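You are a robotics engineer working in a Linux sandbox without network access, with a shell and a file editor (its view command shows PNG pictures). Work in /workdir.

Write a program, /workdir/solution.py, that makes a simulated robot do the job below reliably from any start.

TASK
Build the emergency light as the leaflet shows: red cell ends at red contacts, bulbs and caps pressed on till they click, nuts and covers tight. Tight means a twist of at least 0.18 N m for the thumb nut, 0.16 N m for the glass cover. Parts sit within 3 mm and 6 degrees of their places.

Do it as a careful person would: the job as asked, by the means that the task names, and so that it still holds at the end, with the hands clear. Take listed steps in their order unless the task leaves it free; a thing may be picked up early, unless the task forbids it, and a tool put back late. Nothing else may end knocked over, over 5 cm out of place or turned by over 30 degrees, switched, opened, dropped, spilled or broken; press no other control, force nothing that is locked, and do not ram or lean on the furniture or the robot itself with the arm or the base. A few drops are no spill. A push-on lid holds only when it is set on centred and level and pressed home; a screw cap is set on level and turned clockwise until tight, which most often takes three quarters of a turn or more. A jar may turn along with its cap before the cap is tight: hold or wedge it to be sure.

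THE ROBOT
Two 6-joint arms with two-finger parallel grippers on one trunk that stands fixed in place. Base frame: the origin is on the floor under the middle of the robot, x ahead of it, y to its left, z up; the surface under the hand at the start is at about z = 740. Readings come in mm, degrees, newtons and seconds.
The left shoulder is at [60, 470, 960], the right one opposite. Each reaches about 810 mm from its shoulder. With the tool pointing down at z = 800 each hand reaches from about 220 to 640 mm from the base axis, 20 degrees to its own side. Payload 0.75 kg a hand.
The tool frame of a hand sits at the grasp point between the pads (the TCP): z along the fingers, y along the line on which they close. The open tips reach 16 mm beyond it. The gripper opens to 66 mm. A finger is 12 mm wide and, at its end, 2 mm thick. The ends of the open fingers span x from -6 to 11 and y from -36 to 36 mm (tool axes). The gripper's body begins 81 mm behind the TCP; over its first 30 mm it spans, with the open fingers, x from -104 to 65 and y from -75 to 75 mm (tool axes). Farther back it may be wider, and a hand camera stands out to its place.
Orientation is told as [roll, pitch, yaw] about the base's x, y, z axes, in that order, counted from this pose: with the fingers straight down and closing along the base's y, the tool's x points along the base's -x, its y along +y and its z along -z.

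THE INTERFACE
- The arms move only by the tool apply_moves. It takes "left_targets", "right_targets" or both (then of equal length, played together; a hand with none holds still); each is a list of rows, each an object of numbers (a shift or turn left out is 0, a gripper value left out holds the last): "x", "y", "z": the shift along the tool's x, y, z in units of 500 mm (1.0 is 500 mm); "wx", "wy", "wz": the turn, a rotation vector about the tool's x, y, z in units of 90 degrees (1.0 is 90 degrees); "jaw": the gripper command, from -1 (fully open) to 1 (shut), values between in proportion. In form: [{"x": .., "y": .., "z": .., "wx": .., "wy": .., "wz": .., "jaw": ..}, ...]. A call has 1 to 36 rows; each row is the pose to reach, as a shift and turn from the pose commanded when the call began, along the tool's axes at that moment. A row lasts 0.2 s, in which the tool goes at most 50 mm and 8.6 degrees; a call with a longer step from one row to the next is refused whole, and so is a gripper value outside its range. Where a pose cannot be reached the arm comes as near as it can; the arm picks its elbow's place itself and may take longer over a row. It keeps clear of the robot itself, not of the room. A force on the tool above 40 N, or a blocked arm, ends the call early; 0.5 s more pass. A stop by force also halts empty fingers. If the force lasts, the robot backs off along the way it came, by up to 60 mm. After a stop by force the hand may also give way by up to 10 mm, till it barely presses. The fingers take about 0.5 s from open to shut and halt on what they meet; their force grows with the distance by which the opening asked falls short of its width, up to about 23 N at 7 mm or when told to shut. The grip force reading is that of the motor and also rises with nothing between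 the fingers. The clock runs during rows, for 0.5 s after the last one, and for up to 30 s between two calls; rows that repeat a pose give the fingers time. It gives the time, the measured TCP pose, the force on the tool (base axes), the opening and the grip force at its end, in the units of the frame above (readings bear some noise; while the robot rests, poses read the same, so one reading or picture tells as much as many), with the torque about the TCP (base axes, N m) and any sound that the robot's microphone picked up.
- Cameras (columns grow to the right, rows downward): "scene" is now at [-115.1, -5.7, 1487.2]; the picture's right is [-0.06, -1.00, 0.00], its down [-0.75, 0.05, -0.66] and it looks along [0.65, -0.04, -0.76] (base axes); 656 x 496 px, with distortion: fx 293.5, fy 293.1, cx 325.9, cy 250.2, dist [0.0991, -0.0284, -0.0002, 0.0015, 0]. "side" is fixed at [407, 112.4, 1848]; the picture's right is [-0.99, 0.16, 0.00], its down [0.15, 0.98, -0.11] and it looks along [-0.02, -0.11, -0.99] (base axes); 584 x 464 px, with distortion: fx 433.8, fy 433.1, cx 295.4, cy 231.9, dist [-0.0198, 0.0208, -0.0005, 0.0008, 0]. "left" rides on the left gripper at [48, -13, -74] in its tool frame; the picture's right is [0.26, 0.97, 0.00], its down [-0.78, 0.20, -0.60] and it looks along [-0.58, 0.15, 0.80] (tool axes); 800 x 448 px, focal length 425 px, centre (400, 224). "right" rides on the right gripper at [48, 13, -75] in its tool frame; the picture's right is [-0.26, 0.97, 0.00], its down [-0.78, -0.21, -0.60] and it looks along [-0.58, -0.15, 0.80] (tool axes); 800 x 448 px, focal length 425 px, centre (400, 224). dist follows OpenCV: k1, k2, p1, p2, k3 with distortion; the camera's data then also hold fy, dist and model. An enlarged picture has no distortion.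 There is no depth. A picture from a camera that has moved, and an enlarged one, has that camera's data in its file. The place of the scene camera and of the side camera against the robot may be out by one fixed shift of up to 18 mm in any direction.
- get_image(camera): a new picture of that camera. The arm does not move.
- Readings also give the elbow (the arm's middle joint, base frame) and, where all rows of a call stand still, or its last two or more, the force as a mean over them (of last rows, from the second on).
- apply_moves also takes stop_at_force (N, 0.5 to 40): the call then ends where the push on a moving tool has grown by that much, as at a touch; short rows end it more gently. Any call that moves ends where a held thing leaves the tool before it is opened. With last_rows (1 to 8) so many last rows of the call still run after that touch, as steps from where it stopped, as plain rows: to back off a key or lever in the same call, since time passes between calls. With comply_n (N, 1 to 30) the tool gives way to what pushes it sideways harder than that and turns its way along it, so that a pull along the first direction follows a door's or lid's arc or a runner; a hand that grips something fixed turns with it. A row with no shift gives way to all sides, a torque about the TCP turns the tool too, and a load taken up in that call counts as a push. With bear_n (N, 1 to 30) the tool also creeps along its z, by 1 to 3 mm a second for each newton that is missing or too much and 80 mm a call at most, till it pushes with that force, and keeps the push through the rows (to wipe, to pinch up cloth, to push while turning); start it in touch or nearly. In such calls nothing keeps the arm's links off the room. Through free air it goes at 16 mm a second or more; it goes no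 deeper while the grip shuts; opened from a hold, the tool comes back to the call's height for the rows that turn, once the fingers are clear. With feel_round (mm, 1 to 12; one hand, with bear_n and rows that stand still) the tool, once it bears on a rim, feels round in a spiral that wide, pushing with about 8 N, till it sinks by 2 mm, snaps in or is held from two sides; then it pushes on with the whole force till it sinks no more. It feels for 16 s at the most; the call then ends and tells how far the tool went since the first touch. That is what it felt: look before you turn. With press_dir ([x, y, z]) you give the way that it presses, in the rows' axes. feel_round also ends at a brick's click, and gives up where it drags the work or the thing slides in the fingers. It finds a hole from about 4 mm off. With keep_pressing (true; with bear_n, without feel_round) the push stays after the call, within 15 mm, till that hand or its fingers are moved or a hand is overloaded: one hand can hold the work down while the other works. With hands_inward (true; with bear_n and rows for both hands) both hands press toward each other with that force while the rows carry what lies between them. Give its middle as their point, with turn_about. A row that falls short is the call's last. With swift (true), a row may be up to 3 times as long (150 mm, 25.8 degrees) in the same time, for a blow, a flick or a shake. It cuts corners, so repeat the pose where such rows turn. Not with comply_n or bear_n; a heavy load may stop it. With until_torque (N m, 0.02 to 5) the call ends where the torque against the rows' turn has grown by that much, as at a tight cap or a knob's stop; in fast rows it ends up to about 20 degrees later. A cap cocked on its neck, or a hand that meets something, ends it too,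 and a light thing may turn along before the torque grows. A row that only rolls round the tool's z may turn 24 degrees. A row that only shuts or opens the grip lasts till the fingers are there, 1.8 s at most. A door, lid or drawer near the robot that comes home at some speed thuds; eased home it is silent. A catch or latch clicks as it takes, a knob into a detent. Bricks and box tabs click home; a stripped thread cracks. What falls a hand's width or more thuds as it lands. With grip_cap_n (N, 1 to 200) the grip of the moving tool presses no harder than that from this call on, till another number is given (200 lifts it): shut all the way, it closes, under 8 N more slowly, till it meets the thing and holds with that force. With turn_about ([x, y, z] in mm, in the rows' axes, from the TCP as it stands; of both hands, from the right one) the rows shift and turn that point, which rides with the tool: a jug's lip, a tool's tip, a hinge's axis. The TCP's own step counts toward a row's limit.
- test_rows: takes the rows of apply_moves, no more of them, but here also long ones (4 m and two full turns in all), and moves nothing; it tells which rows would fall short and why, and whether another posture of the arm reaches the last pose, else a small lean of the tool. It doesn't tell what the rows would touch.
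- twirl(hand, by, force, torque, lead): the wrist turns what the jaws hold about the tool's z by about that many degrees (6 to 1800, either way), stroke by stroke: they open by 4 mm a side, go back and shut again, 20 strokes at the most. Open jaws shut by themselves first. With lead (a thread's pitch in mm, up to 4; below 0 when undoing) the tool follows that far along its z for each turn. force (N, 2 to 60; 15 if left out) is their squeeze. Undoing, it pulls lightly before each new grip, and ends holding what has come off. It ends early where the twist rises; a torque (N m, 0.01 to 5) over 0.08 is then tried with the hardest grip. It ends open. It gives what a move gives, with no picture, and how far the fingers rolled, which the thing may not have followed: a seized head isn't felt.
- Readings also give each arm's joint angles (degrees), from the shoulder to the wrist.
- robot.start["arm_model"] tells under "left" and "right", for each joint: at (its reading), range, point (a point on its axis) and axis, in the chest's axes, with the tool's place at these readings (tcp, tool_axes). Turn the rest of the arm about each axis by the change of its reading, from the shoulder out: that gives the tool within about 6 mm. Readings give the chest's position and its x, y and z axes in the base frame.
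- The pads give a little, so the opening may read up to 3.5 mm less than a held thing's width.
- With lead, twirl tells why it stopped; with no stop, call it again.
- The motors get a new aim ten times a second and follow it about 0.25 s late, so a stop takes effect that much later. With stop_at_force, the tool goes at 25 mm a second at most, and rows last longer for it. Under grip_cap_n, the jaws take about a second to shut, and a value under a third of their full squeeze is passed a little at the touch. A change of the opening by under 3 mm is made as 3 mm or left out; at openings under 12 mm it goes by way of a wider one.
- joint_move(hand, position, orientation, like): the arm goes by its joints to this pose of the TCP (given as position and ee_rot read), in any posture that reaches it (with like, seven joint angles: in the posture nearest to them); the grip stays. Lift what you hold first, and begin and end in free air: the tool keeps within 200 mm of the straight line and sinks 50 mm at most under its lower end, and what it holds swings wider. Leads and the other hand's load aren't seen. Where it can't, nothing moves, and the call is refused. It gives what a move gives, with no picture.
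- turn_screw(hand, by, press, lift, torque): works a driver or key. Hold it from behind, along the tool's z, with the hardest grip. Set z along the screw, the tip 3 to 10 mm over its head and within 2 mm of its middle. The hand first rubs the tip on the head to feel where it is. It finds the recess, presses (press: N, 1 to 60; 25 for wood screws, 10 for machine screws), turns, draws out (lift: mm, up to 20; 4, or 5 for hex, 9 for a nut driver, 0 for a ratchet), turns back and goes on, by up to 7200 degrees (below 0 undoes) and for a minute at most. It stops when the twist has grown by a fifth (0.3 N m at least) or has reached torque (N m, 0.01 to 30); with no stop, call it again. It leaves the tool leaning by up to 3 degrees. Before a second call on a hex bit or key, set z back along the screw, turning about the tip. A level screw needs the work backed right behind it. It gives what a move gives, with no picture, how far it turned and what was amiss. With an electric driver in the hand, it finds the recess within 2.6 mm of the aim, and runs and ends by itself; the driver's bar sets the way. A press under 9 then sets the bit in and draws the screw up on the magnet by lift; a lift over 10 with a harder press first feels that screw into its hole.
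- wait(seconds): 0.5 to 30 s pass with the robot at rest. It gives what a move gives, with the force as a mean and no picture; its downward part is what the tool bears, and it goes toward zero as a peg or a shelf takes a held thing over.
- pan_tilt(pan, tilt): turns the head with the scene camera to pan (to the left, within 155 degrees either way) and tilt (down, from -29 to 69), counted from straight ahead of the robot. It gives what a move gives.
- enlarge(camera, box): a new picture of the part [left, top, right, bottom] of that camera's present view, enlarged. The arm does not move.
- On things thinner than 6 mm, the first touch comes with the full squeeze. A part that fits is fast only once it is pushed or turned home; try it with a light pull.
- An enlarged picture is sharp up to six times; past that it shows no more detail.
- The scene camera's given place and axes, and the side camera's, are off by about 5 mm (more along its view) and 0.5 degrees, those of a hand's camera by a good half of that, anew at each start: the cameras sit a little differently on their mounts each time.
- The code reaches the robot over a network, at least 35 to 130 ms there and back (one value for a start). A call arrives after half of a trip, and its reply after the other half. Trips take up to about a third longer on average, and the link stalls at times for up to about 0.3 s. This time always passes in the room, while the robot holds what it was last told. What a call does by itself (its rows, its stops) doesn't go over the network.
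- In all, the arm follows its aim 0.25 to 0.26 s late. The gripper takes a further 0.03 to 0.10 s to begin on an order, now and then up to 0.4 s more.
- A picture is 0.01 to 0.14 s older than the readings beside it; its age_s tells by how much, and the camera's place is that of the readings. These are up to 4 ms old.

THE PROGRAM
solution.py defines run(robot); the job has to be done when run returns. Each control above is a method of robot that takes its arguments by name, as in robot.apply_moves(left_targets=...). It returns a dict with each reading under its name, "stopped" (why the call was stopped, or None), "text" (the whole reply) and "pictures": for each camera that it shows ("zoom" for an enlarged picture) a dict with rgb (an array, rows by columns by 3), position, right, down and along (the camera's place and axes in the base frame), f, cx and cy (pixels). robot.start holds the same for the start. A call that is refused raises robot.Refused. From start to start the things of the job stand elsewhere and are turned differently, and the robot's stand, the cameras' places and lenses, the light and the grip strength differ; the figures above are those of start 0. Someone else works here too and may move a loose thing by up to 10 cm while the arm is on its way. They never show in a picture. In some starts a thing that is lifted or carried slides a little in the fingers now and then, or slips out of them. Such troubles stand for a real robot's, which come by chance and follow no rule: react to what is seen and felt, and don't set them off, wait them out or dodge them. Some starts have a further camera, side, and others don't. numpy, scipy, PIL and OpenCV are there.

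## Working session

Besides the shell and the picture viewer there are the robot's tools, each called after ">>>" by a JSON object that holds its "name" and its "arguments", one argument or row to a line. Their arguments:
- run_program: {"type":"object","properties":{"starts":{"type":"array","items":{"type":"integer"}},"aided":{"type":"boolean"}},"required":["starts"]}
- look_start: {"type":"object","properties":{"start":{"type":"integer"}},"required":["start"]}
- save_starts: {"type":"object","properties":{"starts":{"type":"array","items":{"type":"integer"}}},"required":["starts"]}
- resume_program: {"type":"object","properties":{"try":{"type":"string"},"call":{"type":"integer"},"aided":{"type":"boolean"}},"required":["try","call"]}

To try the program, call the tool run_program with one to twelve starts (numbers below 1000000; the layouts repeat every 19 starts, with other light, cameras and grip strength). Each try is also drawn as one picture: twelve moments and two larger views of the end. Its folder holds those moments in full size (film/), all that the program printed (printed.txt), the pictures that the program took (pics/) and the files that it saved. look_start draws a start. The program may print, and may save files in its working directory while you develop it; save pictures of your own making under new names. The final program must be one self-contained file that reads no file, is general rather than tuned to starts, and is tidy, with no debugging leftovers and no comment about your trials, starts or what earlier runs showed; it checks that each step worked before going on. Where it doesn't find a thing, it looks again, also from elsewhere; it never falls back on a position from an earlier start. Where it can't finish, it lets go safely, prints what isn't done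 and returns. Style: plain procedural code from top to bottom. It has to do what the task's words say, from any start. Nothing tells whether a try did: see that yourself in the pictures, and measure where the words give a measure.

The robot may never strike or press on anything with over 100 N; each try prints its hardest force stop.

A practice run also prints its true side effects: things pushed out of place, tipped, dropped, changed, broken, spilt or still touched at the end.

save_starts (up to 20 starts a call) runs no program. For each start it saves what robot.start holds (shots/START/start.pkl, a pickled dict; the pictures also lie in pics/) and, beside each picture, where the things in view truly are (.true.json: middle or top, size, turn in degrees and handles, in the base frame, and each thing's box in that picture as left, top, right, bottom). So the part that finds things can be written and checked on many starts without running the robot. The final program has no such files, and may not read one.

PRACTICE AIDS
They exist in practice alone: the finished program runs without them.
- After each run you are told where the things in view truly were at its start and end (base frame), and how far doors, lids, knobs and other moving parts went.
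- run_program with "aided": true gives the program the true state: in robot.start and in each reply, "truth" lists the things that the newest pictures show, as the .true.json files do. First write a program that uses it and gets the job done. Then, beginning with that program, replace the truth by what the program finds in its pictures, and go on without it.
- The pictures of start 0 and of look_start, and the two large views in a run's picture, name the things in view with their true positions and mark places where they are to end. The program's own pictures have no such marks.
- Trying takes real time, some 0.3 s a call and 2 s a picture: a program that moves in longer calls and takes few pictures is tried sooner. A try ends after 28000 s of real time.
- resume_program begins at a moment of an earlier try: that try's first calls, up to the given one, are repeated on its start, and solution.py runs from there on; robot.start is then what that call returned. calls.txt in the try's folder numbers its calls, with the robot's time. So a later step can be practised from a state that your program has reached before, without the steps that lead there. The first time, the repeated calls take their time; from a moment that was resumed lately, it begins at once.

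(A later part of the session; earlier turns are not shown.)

View /workdir/v.png

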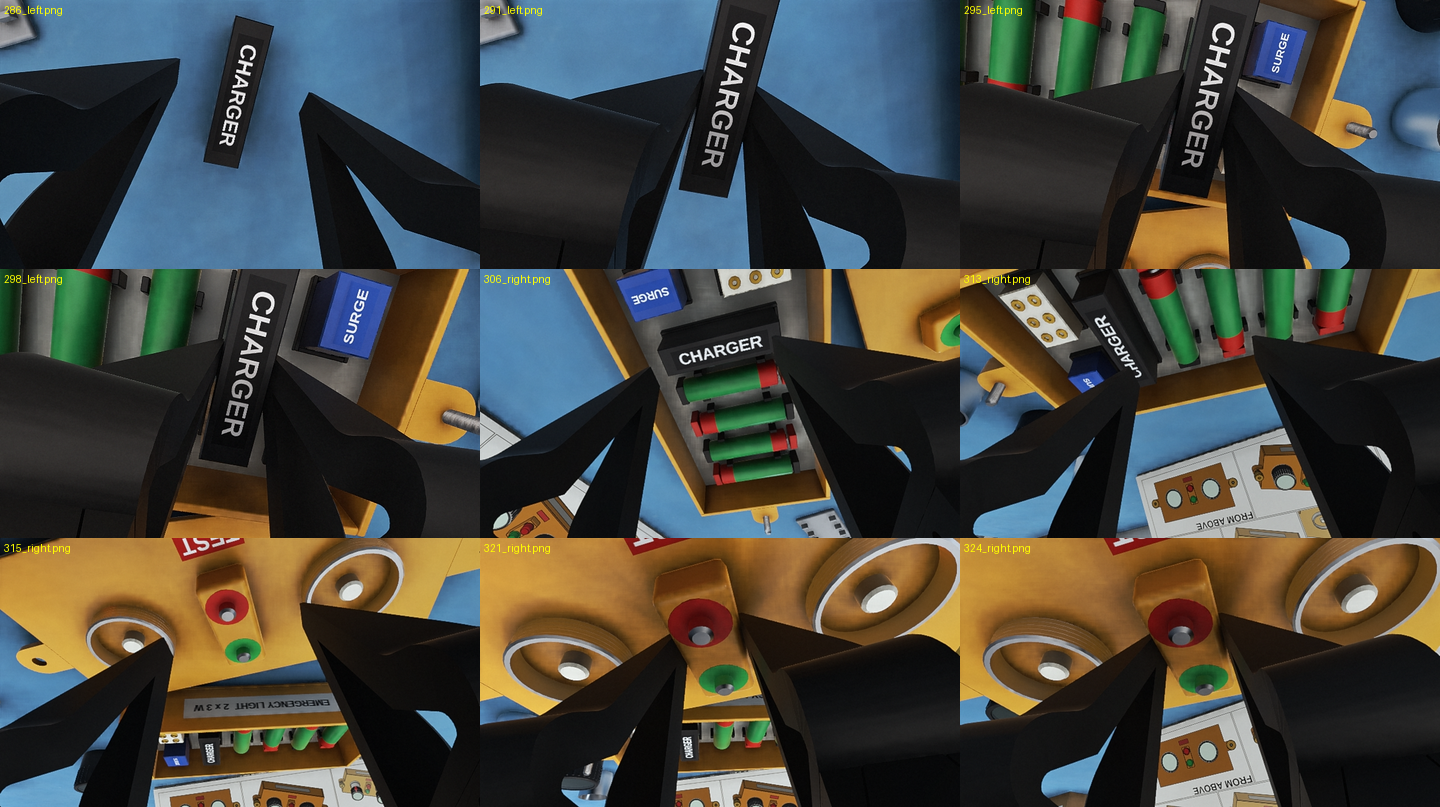

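```bash
cd /workdir && python - <<'E'
import itertools
for run in ['075_start593001','074_start177']:
    rows=[l.split() for l in open(f'runs/{run}/calls.txt') if l.strip()]
    print(run, rows[0])
    for k,g in itertools.groupby(rows,key=lambda r:r[3]):
        g=list(g)
        if k=='apply_moves' and len(g)>=14:
            ts=[float(r[1]) for r in g]
            print(' ',g[0][0],g[-1][0],ts[0],[round(b-a,1) for a,b in zip(ts,ts[1:])])
E
ls runs/075_start593001/pics/*.png | sed 's/.*\///;s/.png//' | tr '\n' ' '
```

```text
075_start593001 ['1', '5.2', 's', 'apply_moves']
  680 700 1181.7 [1.0, 1.0, 1.4, 1.9, 1.4, 1.8, 1.7, 1.6, 2.0, 1.8, 2.0, 1.1, 1.9, 1.0, 1.0, 1.0, 1.0, 3.6, 1.2, 1.4]
074_start177 ['1', '4.0', 's', 'apply_moves']
  415 428 746.0 [1.2, 1.4, 1.4, 1.1, 1.0, 1.0, 1.9, 1.1, 1.1, 1.0, 1.8, 1.4, 1.4]
  545 571 979.3 [1.0, 1.0, 1.2, 1.0, 1.5, 1.6, 1.0, 1.0, 1.0, 1.0, 1.1, 1.1, 1.0, 1.0, 1.0, 1.0, 1.0, 1.0, 1.0, 1.1, 1.0, 1.0, 1.0, 4.0, 1.2, 1.4]
000_left 000_right 000_scene 000_side 004_zoom 005_zoom 006_zoom 009_left 012_left 014_left 017_left 019_left 022_left 025_left 027_left 030_left 034_right 037_right 040_right 042_right 045_right 048_right 051_right 054_right 056_right 059_zoom 060_zoom 061_zoom 064_left 078_left 082_left 087_left 092_left 095_left 103_left 108_left 113_left 118_left 121_left 128_left 131_left 136_left 140_left 142_left 148_left 152_left 158_left 161_left 164_left 171_left 175_left 180_left 183_left 192_right 199_right 202_right 204_right 212_right 221_left 226_left 229_left 238_right 243_right 246_right 248_right 257_right 266_left 271_left 275_left 278_left 286_right 292_right 295_right 301_right 304_right 306_right 311_right 315_zoom 316_zoom 317_zoom 319_left 324_left 326_left 328_left 334_left 341_left 347_left 353_left 359_left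 365_left 371_left 378_left 410_left 416_left 419_left 432_right 437_right 441_right 443_right 451_right 456_right 461_right 467_right 472_right 478_right 484_right 489_right 496_zoom 497_zoom 498_zoom 500_right 510_right 525_right 537_right 541_right 549_right 552_right 554_right 564_right 571_right 574_right 576_right 586_right 591_right 594_right 596_right 607_right 610_zoom 611_zoom 612_zoom 614_right 620_right 625_right 627_right 635_right 643_right 646_right 648_right 654_right 657_right 663_right 668_right 670_right 675_right 678_right 683_right 686_right 688_right 694_right 700_right 706_right 714_right 730_right 753_right 756_right 761_right 764_right 766_right 774_right 780_right 787_right 793_right 800_right 
```

```bash
cd /workdir && cmp solution.py final_074.py && cat > solution.py <<'E'
def run(robot):
    print(robot.start['stopped'])
    print(robot.start['text'][:900])
E
sed -n 678,701p runs/075_start593001/calls.txt | tr '\n' ';'
```

```text
678 1179.8 s apply_moves;679 1179.9 s get_image;680 1181.7 s apply_moves;681 1182.7 s apply_moves;682 1183.7 s apply_moves;683 1185.1 s apply_moves;684 1187.0 s apply_moves;685 1188.4 s apply_moves;686 1190.2 s apply_moves;687 1191.9 s apply_moves;688 1193.5 s apply_moves;689 1195.5 s apply_moves;690 1197.3 s apply_moves;691 1199.3 s apply_moves;692 1200.4 s apply_moves;693 1202.3 s apply_moves;694 1203.3 s apply_moves;695 1204.3 s apply_moves;696 1205.3 s apply_moves;697 1206.3 s apply_moves;698 1209.9 s apply_moves;699 1211.1 s apply_moves;700 1212.5 s apply_moves;701 1212.5 s get_image;
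```

>>> {"name": "resume_program", "arguments": {
  "try": "075_start593001",
  "call": 686
}}

```text
start 593001: the program ran to its end; ended at 1190 s after 0 calls; force stops 3, the hardest at 40 N; side effects: em lid is still touched; picture: runs/076_start593001/film.png
truly, at the start (base frame, mm): emergency light housing middle [464.0, -49.0, 770.0], turned -90.0 degrees; battery cell middle [508.0, 414.0, 749.0], turned -96.0 degrees; battery cell middle [663.0, 239.0, 749.0], turned -125.0 degrees; battery cell middle [503.0, 197.0, 754.0], turned -10.0 degrees; battery cell middle [496.0, 156.0, 754.0], turned -10.0 degrees; charger module middle [610.0, 128.0, 754.0], turned -9.0 degrees; mains terminal middle [375.0, 163.0, 749.0], turned -147.0 degrees; surge module middle [405.0, 338.0, 752.0], turned -163.0 degrees; front plate middle [288.0, -35.0, 765.0], turned -83.0 degrees; spot reflector middle [616.0, -9.0, 757.0], turned -104.0 degrees; spot reflector middle [606.0, -380.0, 757.0], turned -85.0 degrees; thumb nut middle [320.0, 159.0, 752.0], turned 45.0 degrees; spot bulb middle [427.0, -229.0, 753.0], turned -154.0 degrees; glass cover middle [528.0, -319.0, 760.0], turned -11.0 degrees; thumb nut middle [266.0, 264.0, 752.0], turned -52.0 degrees; spot bulb middle [430.0, -319.0, 753.0], turned 68.0 degrees
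truly, at the end (base frame, mm): emergency light housing middle [420.0, -54.0, 770.0], turned -89.0 degrees; battery cell middle [419.0, 0.0, 761.0], turned -179.0 degrees; battery cell middle [421.0, -66.0, 761.0], turned -179.0 degrees; battery cell middle [419.0, 32.0, 761.0], turned 1.0 degrees; battery cell middle [421.0, -33.0, 761.0], turned 1.0 degrees; charger module middle [422.0, -99.0, 766.0], turned 91.0 degrees; mains terminal middle [397.0, -137.0, 761.0], turned 91.0 degrees; surge module middle [451.0, -135.0, 764.0], turned 91.0 degrees; front plate middle [421.0, -53.0, 797.0], turned -89.0 degrees; spot reflector middle [419.0, 10.0, 805.0], turned -161.0 degrees; spot reflector middle [423.0, -114.0, 805.0], turned -55.0 degrees; thumb nut middle [423.0, -183.0, 800.0], turned 2.0 degrees; spot bulb middle [419.0, 9.0, 801.0], turned -159.0 degrees; glass cover middle [422.0, -115.0, 808.0], turned -166.0 degrees; thumb nut middle [418.0, 76.0, 800.0], turned -86.0 degrees; spot bulb middle [422.0, -115.0, 801.0], turned 99.0 degrees
stopped in row 6 (right hand): the force on the tool passed its limit at 40 N (the readings are from after the stop); the commanded pose is now the measured one
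time: 1190.2
left_position: [264.2, 701.1, 957.7]
left_ee_rot: [3.2, 1.3, 28.2]
left_wrist_force: [-0.5, 0.5, -0.1]
left_torque: [0.02, -0.01, -0.01]
left_finger_gap: 32.1
left_gripper_force: 0.1
left_joint angles: [-46.3, -5.8, 0.0, 116.8, -3.7, 69.4, -16.8]
left_elbow: [79.9, 491.0, 1264.0]
right_position: [426.4, -54.9, 803.6]
right_ee_rot: [-2.0, 6.6, 2.3]
right_wrist_force: [-12.8, -15.4, -0.9]
right_torque: [0.04, 0.19, -0.03]
right_finger_gap: 23.8
right_gripper_force: 23.5
right_joint angles: [47.4, 56.9, 0.0, 47.0, 3.3, 82.3, 44.3]
right_elbow: [251.9, -260.8, 1073.9]
right joints allow a turn about the tool's z of: [130.0, -220.0]
chest position: [0.1, -0.1, 960.0]
chest axes: [[1.0, -0.0001, -0.0001], [0.0001, 1.0, 0.0], [0.0001, 0.0, 1.0]]
head pan, tilt: [1.4, 61.7]
stops so far: 3, the hardest at 40 N
stopped in row 6 (right hand): the force on the tool passed its limit at
```

```bash
cd /workdir && cp final_074.py solution.py && cmp solution.py runs/075_start593001/solution.py && cmp solution.py runs/074_start166/solution.py && echo restored
```

```text
restored
```

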